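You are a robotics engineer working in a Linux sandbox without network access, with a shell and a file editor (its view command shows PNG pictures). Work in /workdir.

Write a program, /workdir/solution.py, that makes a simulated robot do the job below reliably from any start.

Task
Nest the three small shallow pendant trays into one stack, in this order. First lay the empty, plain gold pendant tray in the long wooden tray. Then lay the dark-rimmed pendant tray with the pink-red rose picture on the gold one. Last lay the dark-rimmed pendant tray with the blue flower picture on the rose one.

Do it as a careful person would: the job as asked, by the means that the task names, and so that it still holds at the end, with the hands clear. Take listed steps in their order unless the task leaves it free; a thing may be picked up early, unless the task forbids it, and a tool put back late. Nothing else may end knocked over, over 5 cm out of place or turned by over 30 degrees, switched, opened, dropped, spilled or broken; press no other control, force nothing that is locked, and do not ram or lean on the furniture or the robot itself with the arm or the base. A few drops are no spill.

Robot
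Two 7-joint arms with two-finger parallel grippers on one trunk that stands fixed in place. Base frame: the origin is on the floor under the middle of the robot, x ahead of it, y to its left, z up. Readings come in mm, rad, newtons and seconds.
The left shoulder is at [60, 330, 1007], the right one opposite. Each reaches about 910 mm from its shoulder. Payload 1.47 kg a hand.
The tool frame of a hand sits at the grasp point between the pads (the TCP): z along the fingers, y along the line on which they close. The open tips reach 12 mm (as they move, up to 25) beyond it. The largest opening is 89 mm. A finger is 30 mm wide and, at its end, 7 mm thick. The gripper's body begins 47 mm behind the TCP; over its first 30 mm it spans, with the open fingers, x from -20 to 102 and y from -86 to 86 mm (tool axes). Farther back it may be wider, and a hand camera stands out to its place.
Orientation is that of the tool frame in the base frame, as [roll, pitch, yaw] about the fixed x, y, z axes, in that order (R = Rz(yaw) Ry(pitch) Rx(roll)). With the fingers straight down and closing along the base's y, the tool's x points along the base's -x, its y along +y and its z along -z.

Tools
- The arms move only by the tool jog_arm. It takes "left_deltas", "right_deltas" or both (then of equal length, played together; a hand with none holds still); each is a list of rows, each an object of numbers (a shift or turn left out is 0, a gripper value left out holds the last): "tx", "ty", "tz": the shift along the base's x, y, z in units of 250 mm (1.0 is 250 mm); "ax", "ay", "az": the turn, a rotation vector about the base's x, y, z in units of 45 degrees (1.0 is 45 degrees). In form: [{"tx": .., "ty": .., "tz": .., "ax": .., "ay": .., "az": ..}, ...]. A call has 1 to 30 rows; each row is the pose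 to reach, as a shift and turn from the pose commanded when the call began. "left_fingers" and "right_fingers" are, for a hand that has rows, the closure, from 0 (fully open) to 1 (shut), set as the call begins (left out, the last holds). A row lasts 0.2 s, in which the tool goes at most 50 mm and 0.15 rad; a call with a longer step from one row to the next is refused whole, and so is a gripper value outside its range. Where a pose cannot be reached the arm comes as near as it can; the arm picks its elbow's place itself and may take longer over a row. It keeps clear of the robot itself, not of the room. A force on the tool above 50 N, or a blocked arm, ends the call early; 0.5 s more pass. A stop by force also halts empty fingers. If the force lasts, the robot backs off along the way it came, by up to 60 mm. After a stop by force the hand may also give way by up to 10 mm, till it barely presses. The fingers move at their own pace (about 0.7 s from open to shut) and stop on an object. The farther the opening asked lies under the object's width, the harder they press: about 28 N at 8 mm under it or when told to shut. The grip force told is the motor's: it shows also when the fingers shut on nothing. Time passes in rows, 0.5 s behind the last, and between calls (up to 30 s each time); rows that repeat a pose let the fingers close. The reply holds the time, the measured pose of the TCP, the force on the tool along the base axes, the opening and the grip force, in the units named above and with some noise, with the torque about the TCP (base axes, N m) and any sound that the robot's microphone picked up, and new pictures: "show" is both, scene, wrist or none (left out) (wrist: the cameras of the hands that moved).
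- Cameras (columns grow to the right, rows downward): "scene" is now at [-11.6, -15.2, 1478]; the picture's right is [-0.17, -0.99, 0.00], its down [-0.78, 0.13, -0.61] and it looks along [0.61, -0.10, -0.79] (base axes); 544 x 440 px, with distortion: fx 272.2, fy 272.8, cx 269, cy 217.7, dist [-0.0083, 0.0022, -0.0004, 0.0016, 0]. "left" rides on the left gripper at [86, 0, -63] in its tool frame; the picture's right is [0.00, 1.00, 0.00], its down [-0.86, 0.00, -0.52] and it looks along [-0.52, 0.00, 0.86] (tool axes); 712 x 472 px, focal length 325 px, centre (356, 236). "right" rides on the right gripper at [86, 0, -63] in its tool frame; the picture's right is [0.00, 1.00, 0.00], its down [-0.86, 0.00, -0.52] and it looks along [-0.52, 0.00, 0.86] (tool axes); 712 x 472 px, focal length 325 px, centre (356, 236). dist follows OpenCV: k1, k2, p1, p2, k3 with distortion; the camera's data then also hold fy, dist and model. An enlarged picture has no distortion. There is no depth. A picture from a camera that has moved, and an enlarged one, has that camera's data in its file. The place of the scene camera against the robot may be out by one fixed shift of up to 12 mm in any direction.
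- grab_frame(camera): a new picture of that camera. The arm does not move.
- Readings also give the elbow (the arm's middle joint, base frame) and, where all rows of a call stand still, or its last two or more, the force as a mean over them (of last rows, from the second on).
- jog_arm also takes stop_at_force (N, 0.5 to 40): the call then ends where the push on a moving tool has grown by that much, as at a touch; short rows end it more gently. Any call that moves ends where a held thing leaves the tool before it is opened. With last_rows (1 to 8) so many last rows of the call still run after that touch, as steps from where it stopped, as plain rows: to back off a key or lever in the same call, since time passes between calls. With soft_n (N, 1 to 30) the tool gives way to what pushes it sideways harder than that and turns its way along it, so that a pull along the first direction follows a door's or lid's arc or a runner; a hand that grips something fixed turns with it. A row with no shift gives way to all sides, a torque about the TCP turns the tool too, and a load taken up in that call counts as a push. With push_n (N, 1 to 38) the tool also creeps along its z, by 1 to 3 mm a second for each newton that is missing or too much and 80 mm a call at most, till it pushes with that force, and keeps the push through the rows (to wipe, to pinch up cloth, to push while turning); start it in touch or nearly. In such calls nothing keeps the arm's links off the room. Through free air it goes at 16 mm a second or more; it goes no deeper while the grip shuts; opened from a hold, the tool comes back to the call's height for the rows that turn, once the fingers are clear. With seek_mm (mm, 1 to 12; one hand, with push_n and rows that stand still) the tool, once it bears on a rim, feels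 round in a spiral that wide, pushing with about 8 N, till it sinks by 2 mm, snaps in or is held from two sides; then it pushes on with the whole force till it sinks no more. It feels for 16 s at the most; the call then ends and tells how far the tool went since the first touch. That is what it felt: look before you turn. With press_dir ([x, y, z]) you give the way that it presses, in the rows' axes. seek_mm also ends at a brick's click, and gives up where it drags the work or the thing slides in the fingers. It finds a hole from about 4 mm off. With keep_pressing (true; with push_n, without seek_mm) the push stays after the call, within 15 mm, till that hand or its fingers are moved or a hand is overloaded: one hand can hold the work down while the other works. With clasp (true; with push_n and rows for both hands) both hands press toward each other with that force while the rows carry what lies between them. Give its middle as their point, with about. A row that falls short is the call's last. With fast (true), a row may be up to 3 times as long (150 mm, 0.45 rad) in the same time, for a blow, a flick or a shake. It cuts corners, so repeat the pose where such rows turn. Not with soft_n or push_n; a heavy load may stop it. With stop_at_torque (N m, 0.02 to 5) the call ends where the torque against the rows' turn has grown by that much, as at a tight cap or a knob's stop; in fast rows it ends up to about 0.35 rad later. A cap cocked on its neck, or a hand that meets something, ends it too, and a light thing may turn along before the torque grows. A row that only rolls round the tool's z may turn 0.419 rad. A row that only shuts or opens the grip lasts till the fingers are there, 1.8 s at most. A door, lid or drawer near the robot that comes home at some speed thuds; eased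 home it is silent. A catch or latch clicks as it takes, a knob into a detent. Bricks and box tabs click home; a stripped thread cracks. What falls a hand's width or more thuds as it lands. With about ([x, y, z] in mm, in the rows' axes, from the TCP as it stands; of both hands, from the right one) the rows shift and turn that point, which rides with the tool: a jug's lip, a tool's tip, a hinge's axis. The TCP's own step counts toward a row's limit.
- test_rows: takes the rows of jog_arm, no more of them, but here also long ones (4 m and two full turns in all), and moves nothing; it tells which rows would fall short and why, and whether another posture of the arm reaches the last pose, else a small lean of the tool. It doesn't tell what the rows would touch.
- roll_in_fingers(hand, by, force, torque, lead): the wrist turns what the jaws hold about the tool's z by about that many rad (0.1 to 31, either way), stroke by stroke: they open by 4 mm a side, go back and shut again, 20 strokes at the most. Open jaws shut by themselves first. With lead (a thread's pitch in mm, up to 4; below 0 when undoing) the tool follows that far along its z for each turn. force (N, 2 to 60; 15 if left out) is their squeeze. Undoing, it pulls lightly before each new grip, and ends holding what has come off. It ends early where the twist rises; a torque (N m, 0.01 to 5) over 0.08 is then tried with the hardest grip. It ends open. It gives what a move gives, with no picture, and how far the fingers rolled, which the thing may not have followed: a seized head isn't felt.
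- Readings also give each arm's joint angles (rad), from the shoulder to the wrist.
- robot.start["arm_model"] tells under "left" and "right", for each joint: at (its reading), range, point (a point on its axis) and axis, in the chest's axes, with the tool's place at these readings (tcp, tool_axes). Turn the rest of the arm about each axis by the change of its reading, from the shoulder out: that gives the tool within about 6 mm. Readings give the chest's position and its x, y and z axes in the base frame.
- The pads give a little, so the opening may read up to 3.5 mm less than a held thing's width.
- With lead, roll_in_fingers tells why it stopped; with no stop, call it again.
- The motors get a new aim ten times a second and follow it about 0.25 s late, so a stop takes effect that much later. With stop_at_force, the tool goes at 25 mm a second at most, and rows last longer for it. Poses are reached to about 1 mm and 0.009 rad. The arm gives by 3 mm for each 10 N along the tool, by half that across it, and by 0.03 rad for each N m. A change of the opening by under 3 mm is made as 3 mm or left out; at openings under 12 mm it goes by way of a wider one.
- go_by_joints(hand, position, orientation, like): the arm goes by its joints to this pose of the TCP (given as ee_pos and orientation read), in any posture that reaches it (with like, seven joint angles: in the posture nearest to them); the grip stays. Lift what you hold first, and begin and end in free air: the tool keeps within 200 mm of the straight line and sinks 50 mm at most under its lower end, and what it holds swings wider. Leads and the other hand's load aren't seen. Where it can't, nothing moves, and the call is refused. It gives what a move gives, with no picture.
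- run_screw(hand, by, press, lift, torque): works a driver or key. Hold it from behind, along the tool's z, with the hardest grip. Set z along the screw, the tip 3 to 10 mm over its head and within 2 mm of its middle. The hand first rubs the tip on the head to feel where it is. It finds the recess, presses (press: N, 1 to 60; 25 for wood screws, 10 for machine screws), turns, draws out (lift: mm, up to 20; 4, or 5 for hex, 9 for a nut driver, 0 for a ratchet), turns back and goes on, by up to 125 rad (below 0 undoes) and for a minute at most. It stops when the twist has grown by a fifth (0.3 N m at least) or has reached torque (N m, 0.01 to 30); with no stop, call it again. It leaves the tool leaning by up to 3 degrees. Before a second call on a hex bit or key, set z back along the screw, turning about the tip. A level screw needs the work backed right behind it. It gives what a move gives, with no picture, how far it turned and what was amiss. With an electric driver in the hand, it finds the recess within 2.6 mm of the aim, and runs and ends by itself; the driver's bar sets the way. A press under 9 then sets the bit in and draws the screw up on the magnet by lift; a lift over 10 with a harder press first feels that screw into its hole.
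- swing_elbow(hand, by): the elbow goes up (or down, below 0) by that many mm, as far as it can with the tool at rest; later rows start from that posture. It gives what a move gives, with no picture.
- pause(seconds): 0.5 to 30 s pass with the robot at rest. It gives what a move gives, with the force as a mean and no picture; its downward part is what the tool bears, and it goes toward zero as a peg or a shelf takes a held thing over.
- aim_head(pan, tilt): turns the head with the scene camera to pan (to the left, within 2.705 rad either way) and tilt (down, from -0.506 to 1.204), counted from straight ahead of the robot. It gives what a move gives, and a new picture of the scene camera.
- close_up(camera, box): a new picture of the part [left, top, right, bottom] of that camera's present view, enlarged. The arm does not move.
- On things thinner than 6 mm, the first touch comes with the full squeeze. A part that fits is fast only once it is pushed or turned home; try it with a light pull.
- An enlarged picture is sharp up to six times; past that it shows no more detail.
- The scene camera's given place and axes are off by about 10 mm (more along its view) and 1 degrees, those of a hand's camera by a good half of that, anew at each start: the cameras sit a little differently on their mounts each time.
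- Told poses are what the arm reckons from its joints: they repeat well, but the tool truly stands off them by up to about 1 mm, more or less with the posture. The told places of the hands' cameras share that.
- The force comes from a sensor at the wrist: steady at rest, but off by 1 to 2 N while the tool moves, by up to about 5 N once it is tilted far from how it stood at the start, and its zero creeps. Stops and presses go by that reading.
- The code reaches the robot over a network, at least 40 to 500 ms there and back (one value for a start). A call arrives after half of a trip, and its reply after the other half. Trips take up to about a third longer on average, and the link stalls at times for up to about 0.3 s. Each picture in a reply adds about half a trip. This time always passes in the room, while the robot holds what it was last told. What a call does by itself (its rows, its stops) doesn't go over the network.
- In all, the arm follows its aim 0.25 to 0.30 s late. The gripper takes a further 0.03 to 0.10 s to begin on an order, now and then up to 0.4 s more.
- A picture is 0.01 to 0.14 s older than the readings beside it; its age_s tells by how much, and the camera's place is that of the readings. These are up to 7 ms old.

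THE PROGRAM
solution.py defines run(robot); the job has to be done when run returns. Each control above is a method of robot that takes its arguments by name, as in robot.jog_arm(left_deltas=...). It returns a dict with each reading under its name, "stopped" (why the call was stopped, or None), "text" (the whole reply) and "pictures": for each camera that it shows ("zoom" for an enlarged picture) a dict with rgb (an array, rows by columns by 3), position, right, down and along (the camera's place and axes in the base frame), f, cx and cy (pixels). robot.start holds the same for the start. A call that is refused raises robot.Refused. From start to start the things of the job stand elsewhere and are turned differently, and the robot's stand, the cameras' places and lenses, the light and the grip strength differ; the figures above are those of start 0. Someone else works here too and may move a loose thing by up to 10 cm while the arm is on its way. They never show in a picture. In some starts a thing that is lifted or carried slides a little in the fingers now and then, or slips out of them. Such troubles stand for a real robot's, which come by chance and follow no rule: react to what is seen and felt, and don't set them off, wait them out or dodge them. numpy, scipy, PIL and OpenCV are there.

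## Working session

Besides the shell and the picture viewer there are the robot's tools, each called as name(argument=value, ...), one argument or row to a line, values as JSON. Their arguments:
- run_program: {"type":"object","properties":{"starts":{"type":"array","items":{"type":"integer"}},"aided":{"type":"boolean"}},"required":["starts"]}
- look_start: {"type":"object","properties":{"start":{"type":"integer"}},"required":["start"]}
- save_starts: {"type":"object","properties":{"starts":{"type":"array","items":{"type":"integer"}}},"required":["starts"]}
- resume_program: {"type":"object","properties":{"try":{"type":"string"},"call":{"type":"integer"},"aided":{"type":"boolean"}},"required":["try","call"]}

Start 0 reads:
time_s: 0.0
left_ee_pos: [459.1, 200.0, 989.4]
left_orientation: [-3.141, 0.0, -3.141]
left_force: [0.0, 0.0, 0.0]
left_moment: [0.0, 0.0, 0.0]
left_finger_gap: 88.9
left_grip_force: 0.1
left_joint angles: [1.421, -0.354, -0.991, 2.159, -0.316, 1.199, -2.564]
left_elbow: [92.0, 409.9, 1291.9]
right_ee_pos: [348.7, -607.4, 1007.2]
right_orientation: [-3.141, -0.002, 3.14]
right_force: [0.0, 0.0, 0.0]
right_moment: [0.0, 0.0, 0.0]
right_finger_gap: 88.9
right_grip_force: 0.1
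right_joint angles: [-0.703, -0.255, -0.056, 2.19, -0.016, 1.208, 2.393]
right_elbow: [39.9, -316.9, 1304.0]
chest position: [-0.0, -0.0, 1007.0]
chest axes: [[1.0, -0.0002, 0.0], [0.0002, 1.0, 0.0], [0.0, 0.0, 1.0]]
head pan, tilt: [-0.168, 0.909]
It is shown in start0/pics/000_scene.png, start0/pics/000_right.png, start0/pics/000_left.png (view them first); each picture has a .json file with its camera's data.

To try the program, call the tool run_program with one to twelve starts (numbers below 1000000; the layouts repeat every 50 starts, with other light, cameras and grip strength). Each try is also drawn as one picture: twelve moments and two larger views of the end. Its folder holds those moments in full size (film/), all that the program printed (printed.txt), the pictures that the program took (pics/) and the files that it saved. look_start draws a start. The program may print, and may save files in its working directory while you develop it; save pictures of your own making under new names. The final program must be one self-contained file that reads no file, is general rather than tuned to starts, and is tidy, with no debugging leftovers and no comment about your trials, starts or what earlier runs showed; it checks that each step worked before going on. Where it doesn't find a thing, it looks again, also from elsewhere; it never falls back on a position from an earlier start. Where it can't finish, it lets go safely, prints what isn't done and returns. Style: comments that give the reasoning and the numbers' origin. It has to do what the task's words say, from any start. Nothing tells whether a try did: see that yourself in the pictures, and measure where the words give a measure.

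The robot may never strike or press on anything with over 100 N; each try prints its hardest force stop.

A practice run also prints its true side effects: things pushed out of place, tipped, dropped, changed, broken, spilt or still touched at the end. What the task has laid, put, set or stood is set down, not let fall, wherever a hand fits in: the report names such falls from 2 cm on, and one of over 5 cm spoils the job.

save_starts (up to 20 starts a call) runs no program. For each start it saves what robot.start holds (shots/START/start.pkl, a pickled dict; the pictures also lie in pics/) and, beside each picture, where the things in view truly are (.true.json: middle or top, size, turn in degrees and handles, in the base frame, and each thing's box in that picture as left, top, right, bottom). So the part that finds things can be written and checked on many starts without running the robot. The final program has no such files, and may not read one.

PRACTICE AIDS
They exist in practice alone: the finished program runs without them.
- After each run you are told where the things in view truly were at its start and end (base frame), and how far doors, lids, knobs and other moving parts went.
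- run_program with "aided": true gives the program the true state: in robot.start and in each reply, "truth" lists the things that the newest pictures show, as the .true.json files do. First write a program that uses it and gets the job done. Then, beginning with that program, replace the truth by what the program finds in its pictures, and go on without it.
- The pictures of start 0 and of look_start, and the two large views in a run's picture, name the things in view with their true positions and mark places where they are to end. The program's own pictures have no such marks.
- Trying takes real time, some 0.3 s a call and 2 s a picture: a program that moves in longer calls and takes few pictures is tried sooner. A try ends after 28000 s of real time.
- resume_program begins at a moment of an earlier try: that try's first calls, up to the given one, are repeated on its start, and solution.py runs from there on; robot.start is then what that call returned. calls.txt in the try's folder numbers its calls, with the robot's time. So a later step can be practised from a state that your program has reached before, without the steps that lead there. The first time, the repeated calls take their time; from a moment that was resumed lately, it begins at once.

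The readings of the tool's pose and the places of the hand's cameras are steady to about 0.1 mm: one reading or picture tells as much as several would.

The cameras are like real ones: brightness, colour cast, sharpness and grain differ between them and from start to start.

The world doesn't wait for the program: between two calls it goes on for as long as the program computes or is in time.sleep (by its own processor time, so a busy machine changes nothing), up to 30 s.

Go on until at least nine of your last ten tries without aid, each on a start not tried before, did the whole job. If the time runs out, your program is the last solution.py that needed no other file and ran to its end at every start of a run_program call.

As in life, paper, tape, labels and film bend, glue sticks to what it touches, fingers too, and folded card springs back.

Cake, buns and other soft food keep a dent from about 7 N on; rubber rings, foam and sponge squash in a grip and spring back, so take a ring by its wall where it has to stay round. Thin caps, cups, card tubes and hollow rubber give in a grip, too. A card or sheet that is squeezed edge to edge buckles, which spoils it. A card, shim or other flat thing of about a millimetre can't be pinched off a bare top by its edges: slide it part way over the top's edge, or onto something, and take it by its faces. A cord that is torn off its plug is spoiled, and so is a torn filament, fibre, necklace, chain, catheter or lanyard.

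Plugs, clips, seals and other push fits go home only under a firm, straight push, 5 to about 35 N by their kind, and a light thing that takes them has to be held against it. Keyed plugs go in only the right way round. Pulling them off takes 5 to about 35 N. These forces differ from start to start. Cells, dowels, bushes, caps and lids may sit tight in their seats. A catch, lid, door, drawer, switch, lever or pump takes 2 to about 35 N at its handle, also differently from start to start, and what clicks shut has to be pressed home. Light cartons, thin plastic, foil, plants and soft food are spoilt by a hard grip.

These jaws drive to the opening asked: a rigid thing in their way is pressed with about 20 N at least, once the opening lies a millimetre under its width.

```bash
cd /workdir; ls -laR . | head -50; cat start0/pics/*.json; nproc; python3 -c "import cv2, scipy, numpy; print(cv2.__version__, scipy.__version__, numpy.__version__)"
```

```text
.:
total 16
drwxr-xr-x  4 agent agent 4096 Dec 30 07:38 .
drwxr-xr-x 22 root  root  4096 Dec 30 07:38 ..
drwxr-xr-x  2 agent agent 4096 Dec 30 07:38 pics
drwxr-xr-x  3 agent agent 4096 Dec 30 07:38 start0

./pics:
total 8
drwxr-xr-x 2 agent agent 4096 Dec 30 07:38 .
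drwxr-xr-x 4 agent agent 4096 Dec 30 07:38 ..

./start0:
total 12
drwxr-xr-x 3 agent agent 4096 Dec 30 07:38 .
drwxr-xr-x 4 agent agent 4096 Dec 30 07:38 ..
drwxr-xr-x 2 agent agent 4096 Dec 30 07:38 pics

./start0/pics:
total 1304
drwxr-xr-x 2 agent agent   4096 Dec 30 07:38 .
drwxr-xr-x 3 agent agent   4096 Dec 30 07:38 ..
-rw-r--r-- 1 agent agent    195 Jan  1  1970 000_left.json
-rw-r--r-- 1 agent agent 520850 Jan  1  1970 000_left.png
-rw-r--r-- 1 agent agent    193 Jan  1  1970 000_right.json
-rw-r--r-- 1 agent agent 450294 Jan  1  1970 000_right.png
-rw-r--r-- 1 agent agent    275 Jan  1  1970 000_scene.json
-rw-r--r-- 1 agent agent 339958 Jan  1  1970 000_scene.png
{"position": [373.7, 200.0, 1052.5], "right": [0.0026, 1.0, -0.0005], "down": [0.8545, -0.0019, 0.5196], "along": [0.5196, -0.0018, -0.8545], "f": 325.4, "cx": 356.0, "cy": 236.0, "age_s": 0.115}{"position": [262.9, -605.9, 1070.8], "right": [0.0051, 1.0, -0.0008], "down": [0.8554, -0.004, 0.518], "along": [0.518, -0.0033, -0.8554], "f": 325.4, "cx": 356.0, "cy": 236.0, "age_s": 0.105}{"position": [-11.6, -15.2, 1478.0], "right": [-0.1665, -0.986, 0.0], "down": [-0.7776, 0.1313, -0.6149], "along": [0.6064, -0.1024, -0.7886], "f": 272.2, "cx": 269.0, "cy": 217.7, "fy": 272.8, "dist": [-0.0083, 0.0022, -0.0004, 0.0016, 0], "model": "radial", "age_s": 0.126}2
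4.12.0 1.16.1 2.3.5
```

View /workdir/start0/pics/000_scene.png

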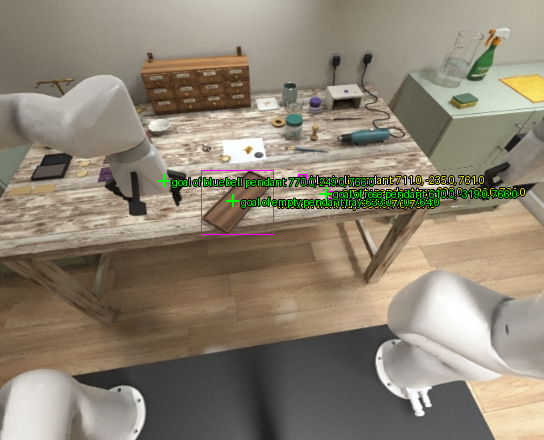

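View /workdir/start0/pics/000_right.png

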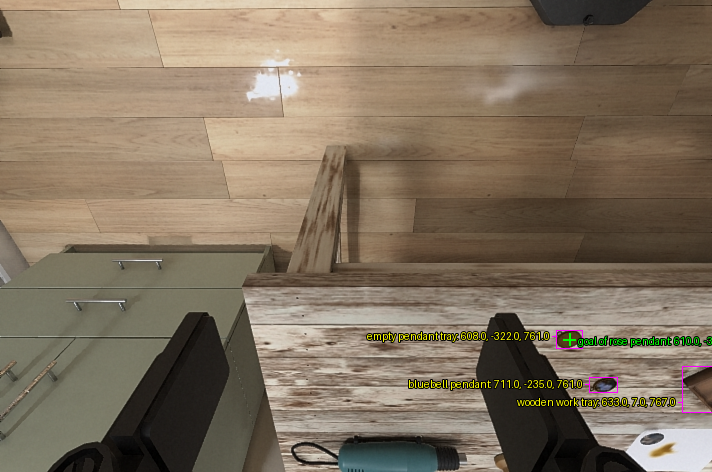

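View /workdir/start0/pics/000_left.png

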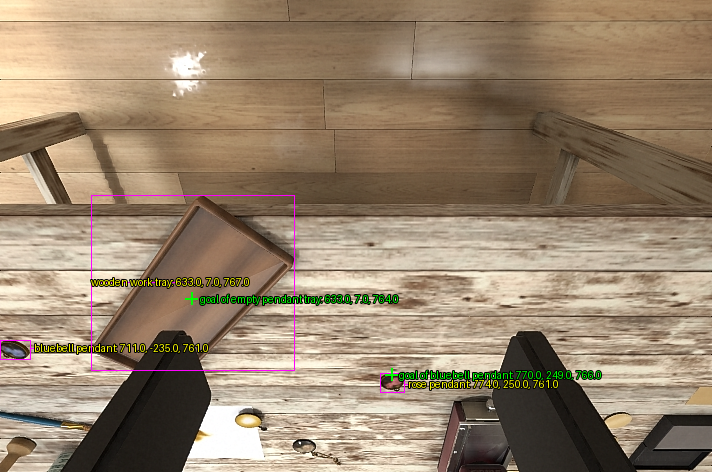

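save_starts(
  starts=[0,1,2,3,4,5,6,7,8,9,10,11,12,13,14,15,16,17,18,19],
)

```text
shots/0: start.pkl, pics/000_scene.true.json, pics/000_right.true.json, pics/000_left.true.json
shots/1: start.pkl, pics/000_scene.true.json, pics/000_right.true.json, pics/000_left.true.json
shots/2: start.pkl, pics/000_scene.true.json, pics/000_right.true.json, pics/000_left.true.json
shots/3: start.pkl, pics/000_scene.true.json, pics/000_right.true.json, pics/000_left.true.json
shots/4: start.pkl, pics/000_scene.true.json, pics/000_right.true.json, pics/000_left.true.json
shots/5: start.pkl, pics/000_scene.true.json, pics/000_right.true.json, pics/000_left.true.json
shots/6: start.pkl, pics/000_scene.true.json, pics/000_right.true.json, pics/000_left.true.json
shots/7: start.pkl, pics/000_scene.true.json, pics/000_right.true.json, pics/000_left.true.json
shots/8: start.pkl, pics/000_scene.true.json, pics/000_right.true.json, pics/000_left.true.json
shots/9: start.pkl, pics/000_scene.true.json, pics/000_right.true.json, pics/000_left.true.json
shots/10: start.pkl, pics/000_scene.true.json, pics/000_right.true.json, pics/000_left.true.json
shots/11: start.pkl, pics/000_scene.true.json, pics/000_right.true.json, pics/000_left.true.json
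shots/12: start.pkl, pics/000_scene.true.json, pics/000_right.true.json, pics/000_left.true.json
shots/13: start.pkl, pics/000_scene.true.json, pics/000_right.true.json, pics/000_left.true.json
shots/14: start.pkl, pics/000_scene.true.json, pics/000_right.true.json, pics/000_left.true.json
shots/15: start.pkl, pics/000_scene.true.json, pics/000_right.true.json, pics/000_left.true.json
shots/16: start.pkl, pics/000_scene.true.json, pics/000_right.true.json, pics/000_left.true.json
shots/17: start.pkl, pics/000_scene.true.json, pics/000_right.true.json, pics/000_left.true.json
shots/18: start.pkl, pics/000_scene.true.json, pics/000_right.true.json, pics/000_left.true.json
shots/19: start.pkl, pics/000_scene.true.json, pics/000_right.true.json, pics/000_left.true.json
```

```bash
cd /workdir; ls shots/0 shots/0/pics; cat shots/0/pics/*.true.json; python3 -c "
import pickle
d=pickle.load(open('shots/0/start.pkl','rb'))
for k,v in d.items():
    if k=='pictures':
        for c,p in v.items(): print(c,{a:(b if a!='rgb' else b.shape) for a,b in p.items()})
    else: print(k,v)
"
```

```text
shots/0:
pics
start.pkl

shots/0/pics:
000_left.json
000_left.png
000_left.true.json
000_right.json
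000_right.png
000_right.true.json
000_scene.json
000_scene.png
000_scene.true.json
{"time_s": 0.0, "things": [{"name": "empty pendant tray", "centre": [608.0, -322.0, 761.0], "size": [32.0, 40.0, 3.0], "yaw": 146.0, "tilt": 0, "foot_top_z": [760.0, 763.0]}, {"name": "work tray", "top": [633.0, 7.0, 764.0], "size": [260.0, 100.0], "yaw": 138.0}, {"name": "rose pendant", "centre": [774.0, 250.0, 761.0], "size": [32.0, 40.0, 3.0], "yaw": -66.0, "tilt": 0, "foot_top_z": [760.0, 763.0], "box": [380, 373, 404, 392]}, {"name": "bluebell pendant", "centre": [711.0, -235.0, 761.0], "size": [32.0, 40.0, 3.0], "yaw": -145.0, "tilt": 0, "foot_top_z": [760.0, 763.0], "box": [0, 340, 30, 359]}, {"name": "wooden work tray", "centre": [633.0, 7.0, 767.0], "size": [270.0, 110.0, 14.0], "yaw": 138.0, "tilt": 0, "foot_top_z": [760.0, 774.0], "box": [91, 195, 294, 370]}]}{"time_s": 0.0, "things": [{"name": "empty pendant tray", "centre": [608.0, -322.0, 761.0], "size": [32.0, 40.0, 3.0], "yaw": 146.0, "tilt": 0, "foot_top_z": [760.0, 763.0], "box": [556, 330, 582, 348]}, {"name": "work tray", "top": [633.0, 7.0, 764.0], "size": [260.0, 100.0], "yaw": 138.0}, {"name": "rose pendant", "centre": [774.0, 250.0, 761.0], "size": [32.0, 40.0, 3.0], "yaw": -66.0, "tilt": 0, "foot_top_z": [760.0, 763.0]}, {"name": "bluebell pendant", "centre": [711.0, -235.0, 761.0], "size": [32.0, 40.0, 3.0], "yaw": -145.0, "tilt": 0, "foot_top_z": [760.0, 763.0], "box": [589, 377, 617, 392]}, {"name": "wooden work tray", "centre": [633.0, 7.0, 767.0], "size": [270.0, 110.0, 14.0], "yaw": 138.0, "tilt": 0, "foot_top_z": [760.0, 774.0], "box": [682, 366, 712, 412]}]}{"time_s": 0.0, "things": [{"name": "empty pendant tray", "centre": [608.0, -322.0, 761.0], "size": [32.0, 40.0, 3.0], "yaw": 146.0, "tilt": 0, "foot_top_z":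 [760.0, 763.0], "box": [327, 191, 339, 198]}, {"name": "work tray", "top": [633.0, 7.0, 764.0], "size": [260.0, 100.0], "yaw": 138.0}, {"name": "rose pendant", "centre": [774.0, 250.0, 761.0], "size": [32.0, 40.0, 3.0], "yaw": -66.0, "tilt": 0, "foot_top_z": [760.0, 763.0]}, {"name": "bluebell pendant", "centre": [711.0, -235.0, 761.0], "size": [32.0, 40.0, 3.0], "yaw": -145.0, "tilt": 0, "foot_top_z": [760.0, 763.0], "box": [298, 174, 306, 181]}, {"name": "wooden work tray", "centre": [633.0, 7.0, 767.0], "size": [270.0, 110.0, 14.0], "yaw": 138.0, "tilt": 0, "foot_top_z": [760.0, 774.0], "box": [201, 170, 273, 234]}]}stopped None
text time_s: 0.0
left_ee_pos: [459.1, 200.0, 989.4]
left_orientation: [-3.141, 0.0, -3.141]
left_force: [0.0, 0.0, 0.0]
left_moment: [0.0, 0.0, 0.0]
left_finger_gap: 88.9
left_grip_force: 0.1
left_joint angles: [1.421, -0.354, -0.991, 2.159, -0.316, 1.199, -2.564]
left_elbow: [92.0, 409.9, 1291.9]
right_ee_pos: [348.7, -607.4, 1007.2]
right_orientation: [-3.141, -0.002, 3.14]
right_force: [0.0, 0.0, 0.0]
right_moment: [0.0, 0.0, 0.0]
right_finger_gap: 88.9
right_grip_force: 0.1
right_joint angles: [-0.703, -0.255, -0.056, 2.19, -0.016, 1.208, 2.393]
right_elbow: [39.9, -316.9, 1304.0]
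chest position: [-0.0, -0.0, 1007.0]
chest axes: [[1.0, -0.0002, 0.0], [0.0002, 1.0, 0.0], [0.0, 0.0, 1.0]]
head pan, tilt: [-0.168, 0.909]
time_s 0.0
left_ee_pos [459.1, 200.0, 989.4]
left_orientation [-3.141, 0.0, -3.141]
left_force [0.0, 0.0, 0.0]
left_moment [0.0, 0.0, 0.0]
left_finger_gap 88.9
left_grip_force 0.1
left_joint angles [1.421, -0.354, -0.991, 2.159, -0.316, 1.199, -2.564]
left_elbow [92.0, 409.9, 1291.9]
right_ee_pos [348.7, -607.4, 1007.2]
right_orientation [-3.141, -0.002, 3.14]
right_force [0.0, 0.0, 0.0]
right_moment [0.0, 0.0, 0.0]
right_finger_gap 88.9
right_grip_force 0.1
right_joint angles [-0.703, -0.255, -0.056, 2.19, -0.016, 1.208, 2.393]
right_elbow [39.9, -316.9, 1304.0]
chest position [-0.0, -0.0, 1007.0]
chest axes [[1.0, -0.0002, 0.0], [0.0002, 1.0, 0.0], [0.0, 0.0, 1.0]]
head pan, tilt [-0.168, 0.909]
scene {'position': array([ -11.6,  -15.2, 1478. ]), 'right': array([-0.1665, -0.986 ,  0.    ]), 'down': array([-0.7776,  0.1313, -0.6149]), 'along': array([ 0.6064, -0.1024, -0.7886]), 'f': 272.2, 'cx': 269.0, 'cy': 217.7, 'fy': 272.8, 'dist': array([-0.0083,  0.0022, -0.0004,  0.0016,  0.    ]), 'model': 'radial', 'age_s': 0.126, 'rgb': (440, 544, 3)}
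right {'position': array([ 262.9, -605.9, 1070.8]), 'right': array([ 5.1e-03,  1.0e+00, -8.0e-04]), 'down': array([ 0.8554, -0.004 ,  0.518 ]), 'along': array([ 0.518 , -0.0033, -0.8554]), 'f': 325.4, 'cx': 356.0, 'cy': 236.0, 'age_s': 0.105, 'rgb': (472, 712, 3)}
left {'position': array([ 373.7,  200. , 1052.5]), 'right': array([ 2.6e-03,  1.0e+00, -5.0e-04]), 'down': array([ 0.8545, -0.0019,  0.5196]), 'along': array([ 0.5196, -0.0018, -0.8545]), 'f': 325.4, 'cx': 356.0, 'cy': 236.0, 'age_s': 0.115, 'rgb': (472, 712, 3)}
arm_model {'left': {'at': [1.4214, -0.3536, -0.99152, 2.15845, -0.31643, 1.19956, -2.56371], 'range': [[-3.05433, 3.05433], [-2.02458, 2.05949], [-3.05433, 3.05433], [-0.05236, 3.15905], [-3.05433, 3.05433], [-1.65806, 3.10669], [-3.05433, 3.05433]], 'point': [[60.0, 330.0, 0.0], [60.0, 330.0, 0.0], [44.9, 430.3, 274.9], [92.4, 410.2, 284.8], [395.3, 241.5, 229.4], [395.3, 241.5, 229.4], [459.0, 200.0, 132.4]], 'axis': [[0.0, 0.0, -1.0], [0.9889, 0.1488, 0.0], [0.0515, -0.3425, -0.9381], [0.4245, 0.8578, -0.2898], [-0.7808, 0.5089, 0.3624], [0.5461, 0.8377, 0.0002], [-0.0004, 0.0, 1.0]], 'slides': [False, False, False, False, False, False, False], 'tcp': [459.1, 200.0, -17.4], 'tool_axes': [[-1.0, -0.0002, -0.0004], [-0.0002, 1.0, 0.0], [0.0004, 0.0, -1.0]]}, 'right': {'at': [-0.70372, -0.25517, -0.05515, 2.19004, -0.01588, 1.20707, 2.3925], 'range': [[-3.05433, 3.05433], [-2.02458, 2.05949], [-3.05433, 3.05433], [-0.05236, 3.15905], [-3.05433, 3.05433], [-1.65806, 3.10669], [-3.05433, 3.05433]], 'point': [[60.0, -330.0, 0.0], [60.0, -330.0, 0.0], [3.6, -282.2, 283.5], [40.4, -317.2, 296.7], [293.6, -555.4, 247.1], [293.6, -555.4, 247.1], [349.0, -607.3, 150.0]], 'axis': [[0.0, 0.0, 1.0], [0.647, 0.7625, 0.0], [-0.1924, 0.1633, 0.9676], [0.6866, 0.7269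, 0.0139], [0.6826, -0.638, -0.3565], [0.6826, 0.7308, -0.001], [-0.0013, -0.0002, -1.0]], 'slides': [False, False, False, False, False, False, False], 'tcp': [348.8, -607.3, 0.2], 'tool_axes': [[-1.0, 0.0022, 0.0013], [0.0022, 1.0, -0.0002], [-0.0013, -0.0002, -1.0]]}}
```

```bash
cd /workdir; cat > tab.py <<'E'
import pickle,json,sys,glob,os
for s in sorted(int(x) for x in os.listdir('shots')):
    d=pickle.load(open(f'shots/{s}/start.pkl','rb'))
    T={}
    for c in ['scene','left','right']:
        for t in json.load(open(f'shots/{s}/pics/000_{c}.true.json'))['things']:
            T[t['name']]=t
    print(s, 'L',d['left_ee_pos'],'R',d['right_ee_pos'],d['head pan, tilt'],d['chest position'], d['pictures']['scene']['position'])
    for n,t in T.items():
        if 'centre' in t: print('    ',n,t['centre'],t['size'],t['yaw'],t['foot_top_z'])
E
python3 tab.py
```

```text
0 L [459.1, 200.0, 989.4] R [348.7, -607.4, 1007.2] [-0.168, 0.909] [-0.0, -0.0, 1007.0] [ -11.6  -15.2 1478. ]
     empty pendant tray [608.0, -322.0, 761.0] [32.0, 40.0, 3.0] 146.0 [760.0, 763.0]
     rose pendant [774.0, 250.0, 761.0] [32.0, 40.0, 3.0] -66.0 [760.0, 763.0]
     bluebell pendant [711.0, -235.0, 761.0] [32.0, 40.0, 3.0] -145.0 [760.0, 763.0]
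     wooden work tray [633.0, 7.0, 767.0] [270.0, 110.0, 14.0] 138.0 [760.0, 774.0]
1 L [412.8, 209.2, 1057.2] R [456.7, -659.8, 976.3] [0.112, 0.977] [-0.1, -0.1, 1006.9] [ -16.3    9.5 1471.9]
     empty pendant tray [717.0, -260.0, 761.0] [32.0, 40.0, 3.0] -11.0 [760.0, 763.0]
     rose pendant [600.0, 420.0, 761.0] [32.0, 40.0, 3.0] -161.0 [760.0, 763.0]
     bluebell pendant [629.0, -319.0, 761.0] [32.0, 40.0, 3.0] -154.0 [760.0, 763.0]
     wooden work tray [709.0, 223.0, 767.0] [270.0, 110.0, 14.0] 1.0 [760.0, 774.0]Traceback (most recent call last):
  File "/workdir/tab.py", line 10, in <module>
    if 'centre' in t: print('    ',n,t['centre'],t['size'],t['yaw'],t['foot_top_z'])
                                                 ~^^^^^^^^
KeyError: 'size'
```

```bash
cd /workdir; mkdir -p v; python3 -c "
import pickle,numpy as np
from PIL import Image
for g in range(0,20,6):
    ims=[pickle.load(open(f'shots/{s}/start.pkl','rb'))['pictures']['scene']['rgb'] for s in range(g,min(g+6,20))]
    while len(ims)<6: ims.append(ims[0]*0)
    Image.fromarray(np.vstack([np.hstack(ims[:3]),np.hstack(ims[3:])])).save(f'v/sc{g}.png')
"
```

```text
(no output)
```

View /workdir/v/sc0.png

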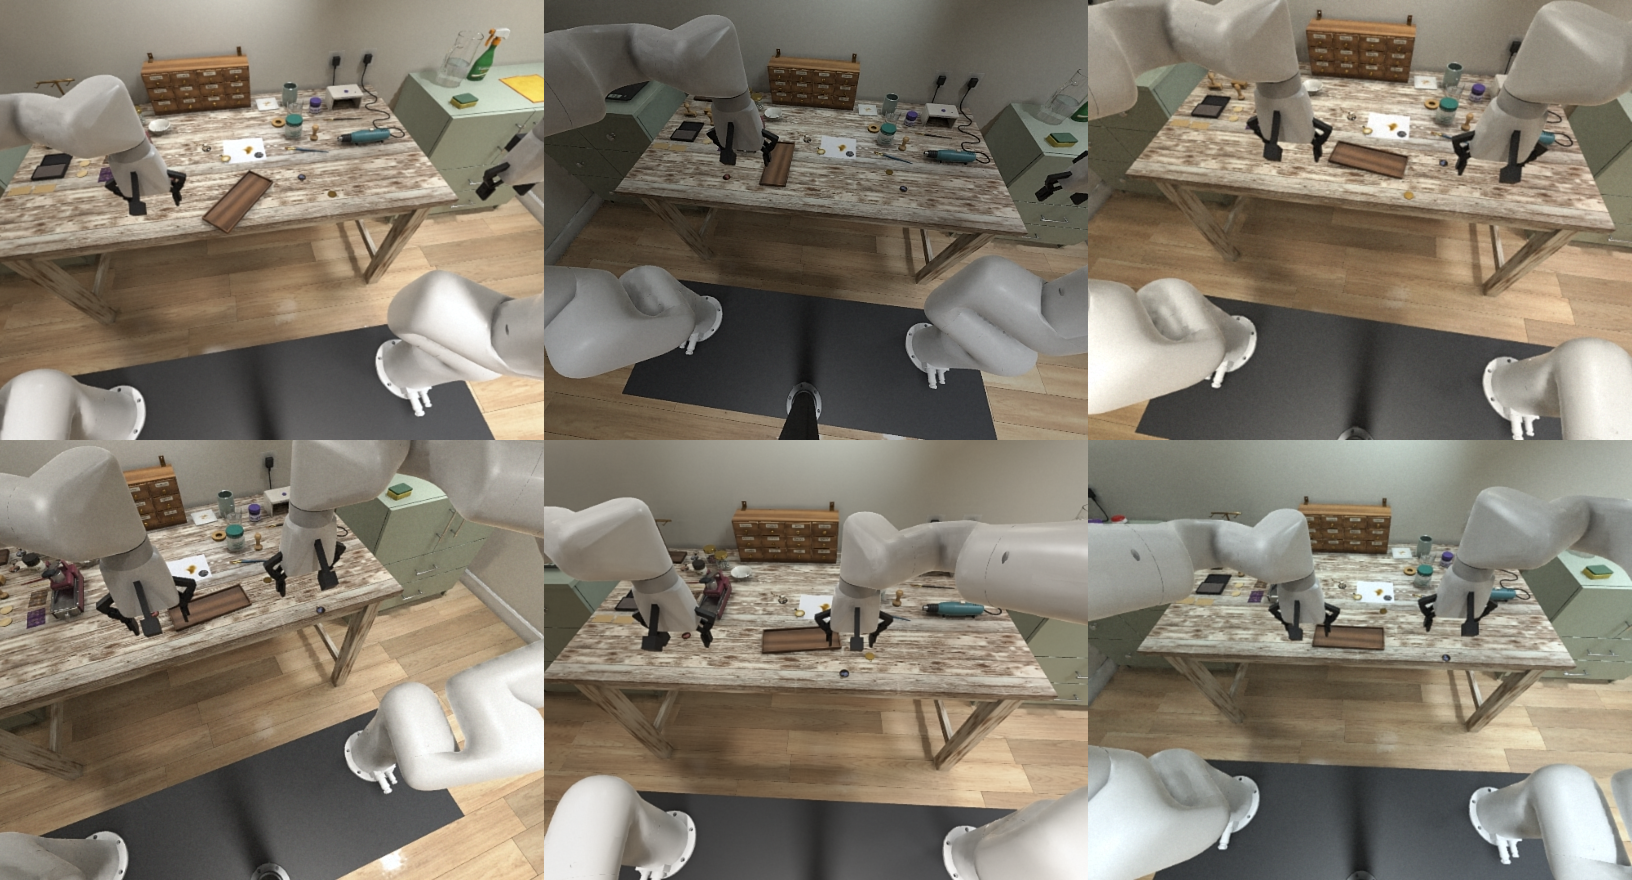

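```bash
cd /workdir; cat > tab.py <<'E'
import pickle,json,sys,glob,os
for s in sorted(int(x) for x in os.listdir('shots')):
    d=pickle.load(open(f'shots/{s}/start.pkl','rb'))
    T={}
    for c in ['scene','left','right']:
        for t in json.load(open(f'shots/{s}/pics/000_{c}.true.json'))['things']:
            if t['name'] not in T or 'size' in t: T[t['name']]=t
    print(s, 'L',d['left_ee_pos'],'R',d['right_ee_pos'],d['head pan, tilt'])
    print('   ',' | '.join(f"{n.split()[0]} {[int(v) for v in t['centre']]} {t.get('yaw')}" for n,t in T.items() if 'centre' in t), set(tuple(t.get('size',())) for t in T.values()) if s<3 else '')
E
python3 tab.py; cat shots/2/pics/000_scene.true.json
```

```text
0 L [459.1, 200.0, 989.4] R [348.7, -607.4, 1007.2] [-0.168, 0.909]
    empty [608, -322, 761] 146.0 | rose [774, 250, 761] -66.0 | bluebell [711, -235, 761] -145.0 | wooden [633, 7, 767] 138.0 {(270.0, 110.0, 14.0), (260.0, 100.0), (32.0, 40.0, 3.0)}
1 L [412.8, 209.2, 1057.2] R [456.7, -659.8, 976.3] [0.112, 0.977]
    empty [717, -260, 761] -11.0 | rose [600, 420, 761] -161.0 | bluebell [629, -319, 761] -154.0 | wooden [709, 223, 767] 1.0 | heat [830, -555, 814] None | craft [830, -531, 786] -90.0 {(270.0, 110.0, 14.0), (32.0, 40.0, 3.0), (219.0, 51.0, 52.0), (260.0, 100.0), ()}
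2 L [414.6, 205.1, 1048.1] R [419.4, -195.8, 1048.3] [0.15, 0.972]
    empty [562, -82, 761] 167.0 | rose [766, 389, 761] 40.0 | bluebell [729, -193, 761] -53.0 | wooden [703, 70, 767] -100.0 {(270.0, 110.0, 14.0), (260.0, 100.0), (32.0, 40.0, 3.0)}
3 L [388.7, 45.8, 1059.8] R [385.5, -256.9, 1060.2] [-0.375, 0.977]
    empty [740, -309, 761] -172.0 | rose [716, 113, 761] 93.0 | bluebell [538, -422, 761] -72.0 | wooden [680, -72, 767] -84.0 
4 L [410.0, 305.8, 1024.9] R [458.6, -65.8, 987.8] [0.037, 0.867]
    empty [599, -156, 761] 95.0 | rose [671, 490, 761] 97.0 | bluebell [524, -68, 761] 63.0 | wooden [669, 77, 767] -83.0 | navy [812, -41, 761] -90.0 | ochre-inked [811, 97, 764] -52.0 | flat [808, -235, 764] 73.0 
5 L [435.8, 157.9, 998.1] R [422.1, -189.7, 1041.8] [0.051, 0.929]
    empty [778, -70, 761] -110.0 | rose [736, 218, 761] 30.0 | bluebell [539, -286, 761] -18.0 | wooden [619, 67, 767] -91.0 
6 L [403.1, 227.5, 1054.5] R [611.2, -225.5, 980.8] [0.045, 0.654]
    empty [723, -216, 761] -17.0 | rose [682, 377, 761] -103.0 | bluebell [725, -21, 761] -39.0 | flat [858, -235, 764] 73.0 | wooden [623, 142, 767] 88.0 | felt-faced [930, -285, 792] -90.0 | navy [862, -41, 761] -90.0 | lid [975, -205, 830] -90.0 | decoupage [975, -205, 796] -90.0 | heat [880, -505, 814] None | craft [880, -481, 786] -90.0 | ink-stained [903, 15, 760] None 
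7 L [488.9, 215.0, 964.0] R [463.0, -174.6, 971.9] [-0.061, 0.77]
    empty [630, -391, 761] -142.0 | rose [685, 405, 761] -25.0 | bluebell [677, -313, 761] 3.0 | wooden [633, 131, 767] -62.0 
8 L [474.8, 203.0, 982.5] R [438.7, -679.7, 999.9] [-0.035, 0.981]
    empty [652, -338, 761] -49.0 | rose [560, 308, 761] 109.0 | bluebell [569, -232, 761] 104.0 | wooden [600, -29, 767] -4.0 | ochre-inked [811, 47, 764] -52.0 
9 L [413.0, 207.5, 1060.2] R [347.5, -609.3, 1002.6] [-0.122, 1.026]
    empty [685, -313, 761] 154.0 | rose [593, 379, 761] -6.0 | bluebell [615, -237, 761] -102.0 | wooden [576, 27, 767] 97.0 
10 L [385.8, 255.6, 1057.5] R [434.6, -159.6, 1018.1] [0.063, 0.798]
    empty [506, -107, 761] -71.0 | rose [611, 390, 761] -102.0 | bluebell [702, -241, 761] 109.0 | wooden [627, 158, 767] -73.0 
11 L [431.9, 242.9, 1040.7] R [441.9, -140.1, 1020.8] [0.278, 0.721]
    empty [517, 11, 761] -115.0 | rose [688, 323, 761] -142.0 | bluebell [561, -208, 761] 108.0 | wooden [594, 178, 767] -169.0 
12 L [534.4, 191.9, 978.9] R [440.5, -142.1, 1032.2] [-0.065, 1.037]
    empty [528, -93, 761] -124.0 | rose [558, 414, 761] 47.0 | bluebell [522, -433, 761] -143.0 | wooden [638, 153, 767] -86.0 | punch [873, 335, 870] None | punch [832, 335, 770] None | ochre-inked [811, -3, 764] -52.0 | punch [880, 335, 834] None | purple [795, 445, 760] -87.0 | circle [860, 335, 810] -90.0 | finished [893, 71, 764] -62.0 | twine [914, 98, 761] None 
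13 L [461.8, 31.8, 1009.2] R [414.3, -337.4, 1047.7] [-0.311, 0.848]
    empty [624, -234, 761] 9.0 | rose [820, 143, 761] -129.0 | bluebell [643, -458, 761] 164.0 | wooden [671, -98, 767] -12.0 
14 L [585.6, 272.9, 1008.1] R [434.7, -158.3, 1023.7] [0.094, 0.628]
    empty [606, -24, 761] 140.0 | rose [644, 180, 761] 5.0 | bluebell [603, -195, 761] 19.0 | wooden [739, 61, 767] -87.0 | ochre-inked [911, 96, 764] -52.0 | punch [973, 435, 870] None 
15 L [450.9, 104.9, 1009.6] R [450.5, -302.6, 1037.8] [0.127, 0.681]
    empty [797, -180, 761] 104.0 | bluebell [825, -287, 761] 23.0 | wooden [705, -25, 767] -25.0 
16 L [434.1, 161.5, 1050.7] R [350.7, -605.6, 1003.0] [-0.016, 0.796]
    empty [703, -303, 761] 104.0 | rose [672, 391, 761] -14.0 | bluebell [789, -187, 761] 133.0 | wooden [685, -21, 767] 131.0 
17 L [430.8, 168.7, 996.3] R [538.6, -304.2, 986.8] [0.01, 1.054]
    empty [656, -162, 761] 148.0 | rose [492, 425, 761] 55.0 | bluebell [619, -344, 761] -124.0 | wooden [633, 43, 767] -74.0 | flat [808, -285, 764] 73.0 | felt-faced [880, -335, 792] -90.0 | navy [812, -90, 761] -90.0 | lid [925, -255, 830] -90.0 | craft [830, -530, 786] -90.0 | decoupage [925, -255, 796] -90.0 
18 L [451.0, 104.3, 1033.3] R [420.0, -195.1, 1025.7] [-0.122, 0.846]
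    empty [632, -333, 761] -171.0 | rose [710, 282, 761] -87.0 | bluebell [708, -298, 761] 16.0 | wooden [605, -28, 767] 19.0 | ochre-inked [811, 47, 764] -52.0 
19 L [432.8, 164.4, 1058.2] R [506.5, -245.6, 982.2] [0.241, 0.956]
    empty [701, -248, 761] -76.0 | rose [730, 423, 761] 132.0 | bluebell [601, -153, 761] 123.0 | wooden [651, 120, 767] 71.0 | flat [858, -235, 764] 73.0 
{"time_s": 0.0, "things": [{"name": "empty pendant tray", "centre": [562.0, -82.0, 761.0], "size": [32.0, 40.0, 3.0], "yaw": 167.0, "tilt": 0, "foot_top_z": [760.0, 763.0], "box": [316, 191, 328, 200]}, {"name": "work tray", "top": [703.0, 70.0, 764.0], "size": [260.0, 100.0], "yaw": -100.0}, {"name": "rose pendant", "centre": [766.0, 389.0, 761.0], "size": [32.0, 40.0, 3.0], "yaw": 40.0, "tilt": 0, "foot_top_z": [760.0, 763.0]}, {"name": "bluebell pendant", "centre": [729.0, -193.0, 761.0], "size": [32.0, 40.0, 3.0], "yaw": -53.0, "tilt": 0, "foot_top_z": [760.0, 763.0], "box": [351, 159, 360, 167]}, {"name": "wooden work tray", "centre": [703.0, 70.0, 767.0], "size": [270.0, 110.0, 14.0], "yaw": -100.0, "tilt": 0, "foot_top_z": [760.0, 774.0], "box": [240, 140, 321, 180]}]}
```

```bash
cd /workdir; cat > lib0.py <<'E'
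import numpy as np, pickle, cv2
from scipy.spatial.transform import Rotation as Rot
def rot_of(r,h): return Rot.from_euler('xyz', r[h+'_orientation'])
def down(yaw): return Rot.from_euler('z',yaw,degrees=True)*Rot.from_matrix(np.diag([-1.,1,-1]))
class B:
    def __init__(s,robot): s.robot=robot; s.r=robot.start; s.log=[]
    def pos(s,h): return np.array(s.r[h+'_ee_pos'])
    def move(s,h,p,R=None,fingers=None,step=45,**kw):
        p0=s.pos(h); R0=rot_of(s.r,h)
        d=np.array(p)-p0; w=np.zeros(3) if R is None else (R*R0.inv()).as_rotvec()
        n=int(max(1,np.ceil(np.linalg.norm(d)/step),np.ceil(np.linalg.norm(w)/0.14)))
        rows=[dict(zip(['tx','ty','tz','ax','ay','az'],map(float,list(d*k/n/250)+list(w*k/n/(np.pi/4))))) for k in range(1,n+1)]
        a={h+'_deltas':rows}
        if fingers is not None: a[h+'_fingers']=fingers
        s.r=s.robot.jog_arm(**a,**kw); return s.r
    def keep(s,tag,r):
        s.log.append((tag,r)); pickle.dump(s.log,open('log.pkl','wb'))
E
cat lib0.py > solution.py; cat >> solution.py <<'E'
def run(robot):
    b=B(robot)
    T={t['name']:t for t in robot.start['truth']} if isinstance(robot.start['truth'],list) else None
    print(robot.start['truth'])
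    for h,n in [('right','empty pendant tray'),('right','bluebell pendant'),('left','rose pendant')]:
        c=np.array(T[n]['centre'])
        b.move(h,[c[0],c[1],960],down(0))
        r=b.move(h,[c[0],c[1],840],down(0),show='wrist'); b.keep(n,r); print(r['text'])
        z=robot.close_up(camera=h,box=[296,196,416,276]); b.keep(n+'z',z); print({k:v for k,v in z['pictures']['zoom'].items() if k!='rgb'}, z['pictures']['zoom']['rgb'].shape)
        b.move(h,[c[0],c[1],960],down(0))
    r=b.move('left',[760,20,960],down(0),show='both'); b.keep('mid',r)
    z=robot.close_up(camera='left',box=[178,118,534,354]); b.keep('z',z)
    b.move('left',[700,150,960],down(0))
    # tips against opening
    h='right'
    b.move(h,[600,-420,820],down(0))
    for f in [0,0.3,0.45,0.55,0.65,0.8,1.0]:
        b.move(h,[600,-420,800],down(0),fingers=f)
        r=robot.pause(seconds=1); b.r=r
        r=b.move(h,[600,-420,765],down(0),step=4,stop_at_force=3,show='wrist'); b.keep('touch',r)
        print(f,r['text'])
        r=robot.pause(seconds=1); b.r=r; print(r[h+'_ee_pos'],r[h+'_force'],r[h+'_finger_gap'])
        b.move(h,[600,-420,800],down(0))
E
```

```text
(no output)
```

run_program(
  starts=[0],
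  aided=true,
)

```text
start 0: the program ran to its end; ended at 75 s after 51 calls; force stops 0; side effects: none; picture: runs/002_start0/film.png
truly, at the start (base frame, mm): empty pendant tray middle [608.0, -322.0, 761.0], turned 146.0 degrees; work tray top [633.0, 7.0, 764.0], turned 138.0 degrees; rose pendant middle [774.0, 250.0, 761.0], turned -66.0 degrees; bluebell pendant middle [711.0, -235.0, 761.0], turned -145.0 degrees; wooden work tray middle [633.0, 7.0, 767.0], turned 138.0 degrees
truly, at the end (base frame, mm): empty pendant tray middle [608.0, -322.0, 761.0], turned 146.0 degrees; work tray top [633.0, 7.0, 764.0], turned 138.0 degrees; rose pendant middle [774.0, 250.0, 761.0], turned -66.0 degrees; bluebell pendant middle [711.0, -235.0, 761.0], turned -145.0 degrees; wooden work tray middle [633.0, 7.0, 767.0], turned 138.0 degrees; ochre-inked charm middle [861.0, 47.0, 764.0], turned -52.0 degrees; flat glue brush middle [858.0, -285.0, 764.0], turned 73.0 degrees; craft heat tool middle [880.0, -531.0, 786.0], turned -90.0 degrees; finished flower charm middle [943.0, 121.0, 764.0], turned -62.0 degrees; twine loop middle [964.0, 148.0, 761.0]; twine loop middle [970.0, 146.0, 761.0]; punch lever middle [923.0, 385.0, 870.0], turned to -18.0 degrees (shut -18.0, open 8.0); ink-stained scrap paper middle [903.0, -35.0, 760.0], its own corners [[830.0, 48.0, 760.0], [829.0, -118.0, 763.0], [975.0, -119.0, 760.0], [976.0, 47.0, 763.0]], 100% lying open; felt-faced presser middle [930.0, -335.0, 792.0], turned -90.0 degrees; twine knot middle [983.0, 168.0, 763.0], turned -90.0 degrees; punch ram middle [930.0, 385.0, 834.0], slid to -17.6 (shut -18.0, open 8.0)
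truly, parts that move: punch drawer slides from 0 (shut) to 135 (open) mm: 0 at the start, 0 to 0 on the way, 0 at the end; punch lever turns from -18 (shut) to 8 (open) degrees: -18 at the start, -18 to -18 on the way, -18 at the end; punch ram slides from -18 (shut) to 8 (open) mm: -17.6 at the start, -17.6 to -17.6 on the way, -17.6 at the end
_joint angles: [0.496, 0.66, -0.74, 1.881, 0.59, 0.834, 2.59]
right_elbow: [262.0, -260.8, 1215.2]
right joints allow a turn about the tool's z of: [0.698, -6.283]
chest position: [-0.0, -0.0, 1007.0]
chest axes: [[1.0, 0.0, 0.0], [0.0, 1.0, 0.0], [0.0, 0.0, 1.0]]
head pan, tilt: [-0.168, 0.909]
stopped in row 6 (right hand): the force on the tool changed by as much as was asked; the commanded pose now lies on the row's line, as far along as the tool got
[600.6, -419.9, 785.0] [-0.2, -0.4, 0.4] 31.0
0.8 time_s: 64.8
left_ee_pos: [699.7, 150.2, 958.9]
left_orientation: [3.142, 0.0, 3.14]
left_force: [-0.2, -0.2, 0.2]
left_moment: [0.04, -0.03, 0.0]
left_finger_gap: 88.9
left_grip_force: 0.1
left_joint angles: [0.257, 0.75, 0.033, 0.986, -0.023, 1.407, -2.859]
left_elbow: [289.9, 267.9, 1186.0]
right_ee_pos: [600.3, -420.5, 785.1]
right_orientation: [3.141, -0.003, 3.142]
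right_force: [-0.5, 0.0, 0.4]
right_moment: [0.01, -0.06, 0.0]
right_finger_gap: 18.0
right_grip_force: 0.1
right_joint angles: [0.496, 0.658, -0.74, 1.883, 0.588, 0.836, 2.59]
right_elbow: [262.0, -260.8, 1215.0]
right joints allow a turn about the tool's z of: [0.698, -6.283]
chest position: [-0.0, -0.0, 1007.0]
chest axes: [[1.0, 0.0, 0.0], [0.0, 1.0, 0.0], [0.0, 0.0, 1.0]]
head pan, tilt: [-0.168, 0.909]
stopped in row 6 (right hand): the force on the tool changed by as much as was asked; the commanded pose now lies on the row's line, as far along as the tool got
[600.3, -419.5, 785.2] [-0.4, 0.0, 0.2] 18.0
1.0 time_s: 72.1
left_ee_pos: [699.7, 150.2, 959.0]
left_orientation: [3.142, 0.0, 3.14]
left_force: [-0.1, 0.0, 0.1]
left_moment: [0.01, -0.02, 0.0]
left_finger_gap: 88.9
left_grip_force: 0.1
left_joint angles: [0.257, 0.75, 0.033, 0.986, -0.023, 1.407, -2.859]
left_elbow: [289.9, 267.9, 1186.0]
right_ee_pos: [599.7, -420.4, 784.1]
right_orientation: [-3.142, -0.003, 3.142]
right_force: [-0.1, 0.0, 0.6]
right_moment: [0.02, -0.04, 0.0]
right_finger_gap: 0.0
right_grip_force: 22.8
right_joint angles: [0.496, 0.658, -0.737, 1.885, 0.588, 0.833, 2.588]
right_elbow: [262.0, -261.0, 1215.1]
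right joints allow a turn about the tool's z of: [0.698, -6.283]
chest position: [-0.0, -0.0, 1007.0]
chest axes: [[1.0, 0.0, 0.0], [0.0, 1.0, 0.0], [0.0, 0.0, 1.0]]
head pan, tilt: [-0.168, 0.909]
stopped in row 6 (right hand): the force on the tool changed by as much as was asked; the commanded pose now lies on the row's line, as far along as the tool got
[599.7, -420.4, 784.1] [-0.4, 0.0, 0.3] 0.0
```

```bash
cd /workdir; ls runs/002_start0 runs/002_start0/*/ | head -70; python3 -c "
import pickle,numpy as np
from PIL import Image
L=pickle.load(open('runs/002_start0/log.pkl','rb'))
for t,r in L:
    print(t,list(r.keys()) if t=='z' else '', r.get('right_ee_pos'),r.get('right_finger_gap'),r.get('right_force'),r.get('stopped'),{k:v['rgb'].shape for k,v in r['pictures'].items()})
zs=[r['pictures']['zoom']['rgb'] for t,r in L if t.endswith('z')]
Image.fromarray(np.vstack([np.hstack(zs[:2]),np.hstack(zs[2:])])).save('v/a.png')
"; grep -n "position" runs/002_start0/printed.txt | grep -v chest | cut -c1-500 | head
```

```text
runs/002_start0:
calls.txt
film
film.png
log.pkl
pics
printed.txt
solution.py

runs/002_start0/film/:
00_0s.png
01_7s.png
02_18s.png
03_19s.png
04_24s.png
05_36s.png
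06_41s.png
07_52s.png
08_58s.png
09_63s.png
10_74s.png
11_75s.png

runs/002_start0/pics/:
000_left.json
000_left.png
000_right.json
000_right.png
000_scene.json
000_scene.png
002_right.json
002_right.png
003_zoom.json
003_zoom.png
007_right.json
007_right.png
008_zoom.json
008_zoom.png
012_left.json
012_left.png
013_zoom.json
013_zoom.png
016_left.json
016_left.png
016_scene.json
016_scene.png
017_zoom.json
017_zoom.png
023_right.json
023_right.png
029_right.json
029_right.png
036_right.json
036_right.png
042_right.json
042_right.png
048_right.json
048_right.png
055_right.json
055_right.png
061_right.json
061_right.png
empty pendant tray  [608.7, -322.4, 840.1] 88.9 [0.1, -0.2, 0.0] None {'right': (472, 712, 3)}
empty pendant trayz  None None None None {'zoom': (472, 712, 3)}
bluebell pendant  [710.6, -233.9, 839.6] 88.9 [-0.2, -0.3, 0.2] None {'right': (472, 712, 3)}
bluebell pendantz  None None None None {'zoom': (472, 712, 3)}
rose pendant  [711.1, -235.5, 959.2] 88.9 [0.2, 0.0, 0.0] None {'left': (472, 712, 3)}
rose pendantz  None None None None {'zoom': (472, 712, 3)}
mid  [711.0, -235.6, 959.2] 88.9 [-0.2, -0.2, 0.1] None {'scene': (440, 544, 3), 'left': (472, 712, 3)}
z ['stopped', 'text', '2.00 times; it has an f, cx and cy of its own', 'truth', 'pictures'] None None None None {'zoom': (472, 712, 3)}
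touch  [600.6, -420.2, 772.3] 88.9 [-0.4, 0.2, 1.1] stopped in row 9 (right hand): the force on the tool changed by as much as was asked; the commanded pose now lies on the row's line, as far along as the tool got {'right': (472, 712, 3)}
touch  [599.8, -419.4, 780.4] 61.9 [-0.7, 0.0, 1.0] stopped in row 7 (right hand): the force on the tool changed by as much as was asked; the commanded pose now lies on the row's line, as far along as the tool got {'right': (472, 712, 3)}
touch  [600.2, -421.0, 782.8] 49.0 [-0.4, 0.2, 0.6] stopped in row 6 (right hand): the force on the tool changed by as much as was asked; the commanded pose now lies on the row's line, as far along as the tool got {'right': (472, 712, 3)}
touch  [600.4, -420.8, 783.9] 40.0 [-0.5, 0.2, 0.8] stopped in row 6 (right hand): the force on the tool changed by as much as was asked; the commanded pose now lies on the row's line, as far along as the tool got {'right': (472, 712, 3)}
touch  [600.5, -420.1, 785.0] 31.0 [-0.4, -0.1, 0.5] stopped in row 6 (right hand): the force on the tool changed by as much as was asked; the commanded pose now lies on the row's line, as far along as the tool got {'right': (472, 712, 3)}
touch  [600.3, -420.5, 785.1] 18.0 [-0.5, 0.0, 0.4] stopped in row 6 (right hand): the force on the tool changed by as much as was asked; the commanded pose now lies on the row's line, as far along as the tool got {'right': (472, 712, 3)}
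touch  [599.7, -420.4, 784.1] 0.0 [-0.1, 0.0, 0.6] stopped in row 6 (right hand): the force on the tool changed by as much as was asked; the commanded pose now lies on the row's line, as far along as the tool got {'right': (472, 712, 3)}
23:{'position': array([ 522.1, -321.1,  903.3]), 'right': array([ 0.0056,  1.    , -0.0014]), 'down': array([ 0.8557, -0.0041,  0.5174]), 'along': array([ 0.5174, -0.0041, -0.8557]), 'f': 1919.6, 'cx': 356.0, 'cy': 236.0, 'age_s': 0.098} (472, 712, 3)
45:{'position': array([ 624.8, -232.8,  902.3]), 'right': array([1.1e-03, 1.0e+00, 6.0e-04]), 'down': array([ 0.8544, -0.0012,  0.5197]), 'along': array([ 5.197e-01, -2.000e-04, -8.544e-01]), 'f': 1919.6, 'cx': 356.0, 'cy': 236.0, 'age_s': 0.125} (472, 712, 3)
67:{'position': array([688.5, 250.4, 904.2]), 'right': array([2.8e-03, 1.0e+00, 2.0e-04]), 'down': array([ 0.8544, -0.0025,  0.5197]), 'along': array([ 0.5197, -0.0012, -0.8544]), 'f': 1919.6, 'cx': 356.0, 'cy': 236.0, 'age_s': 0.123} (472, 712, 3)
```

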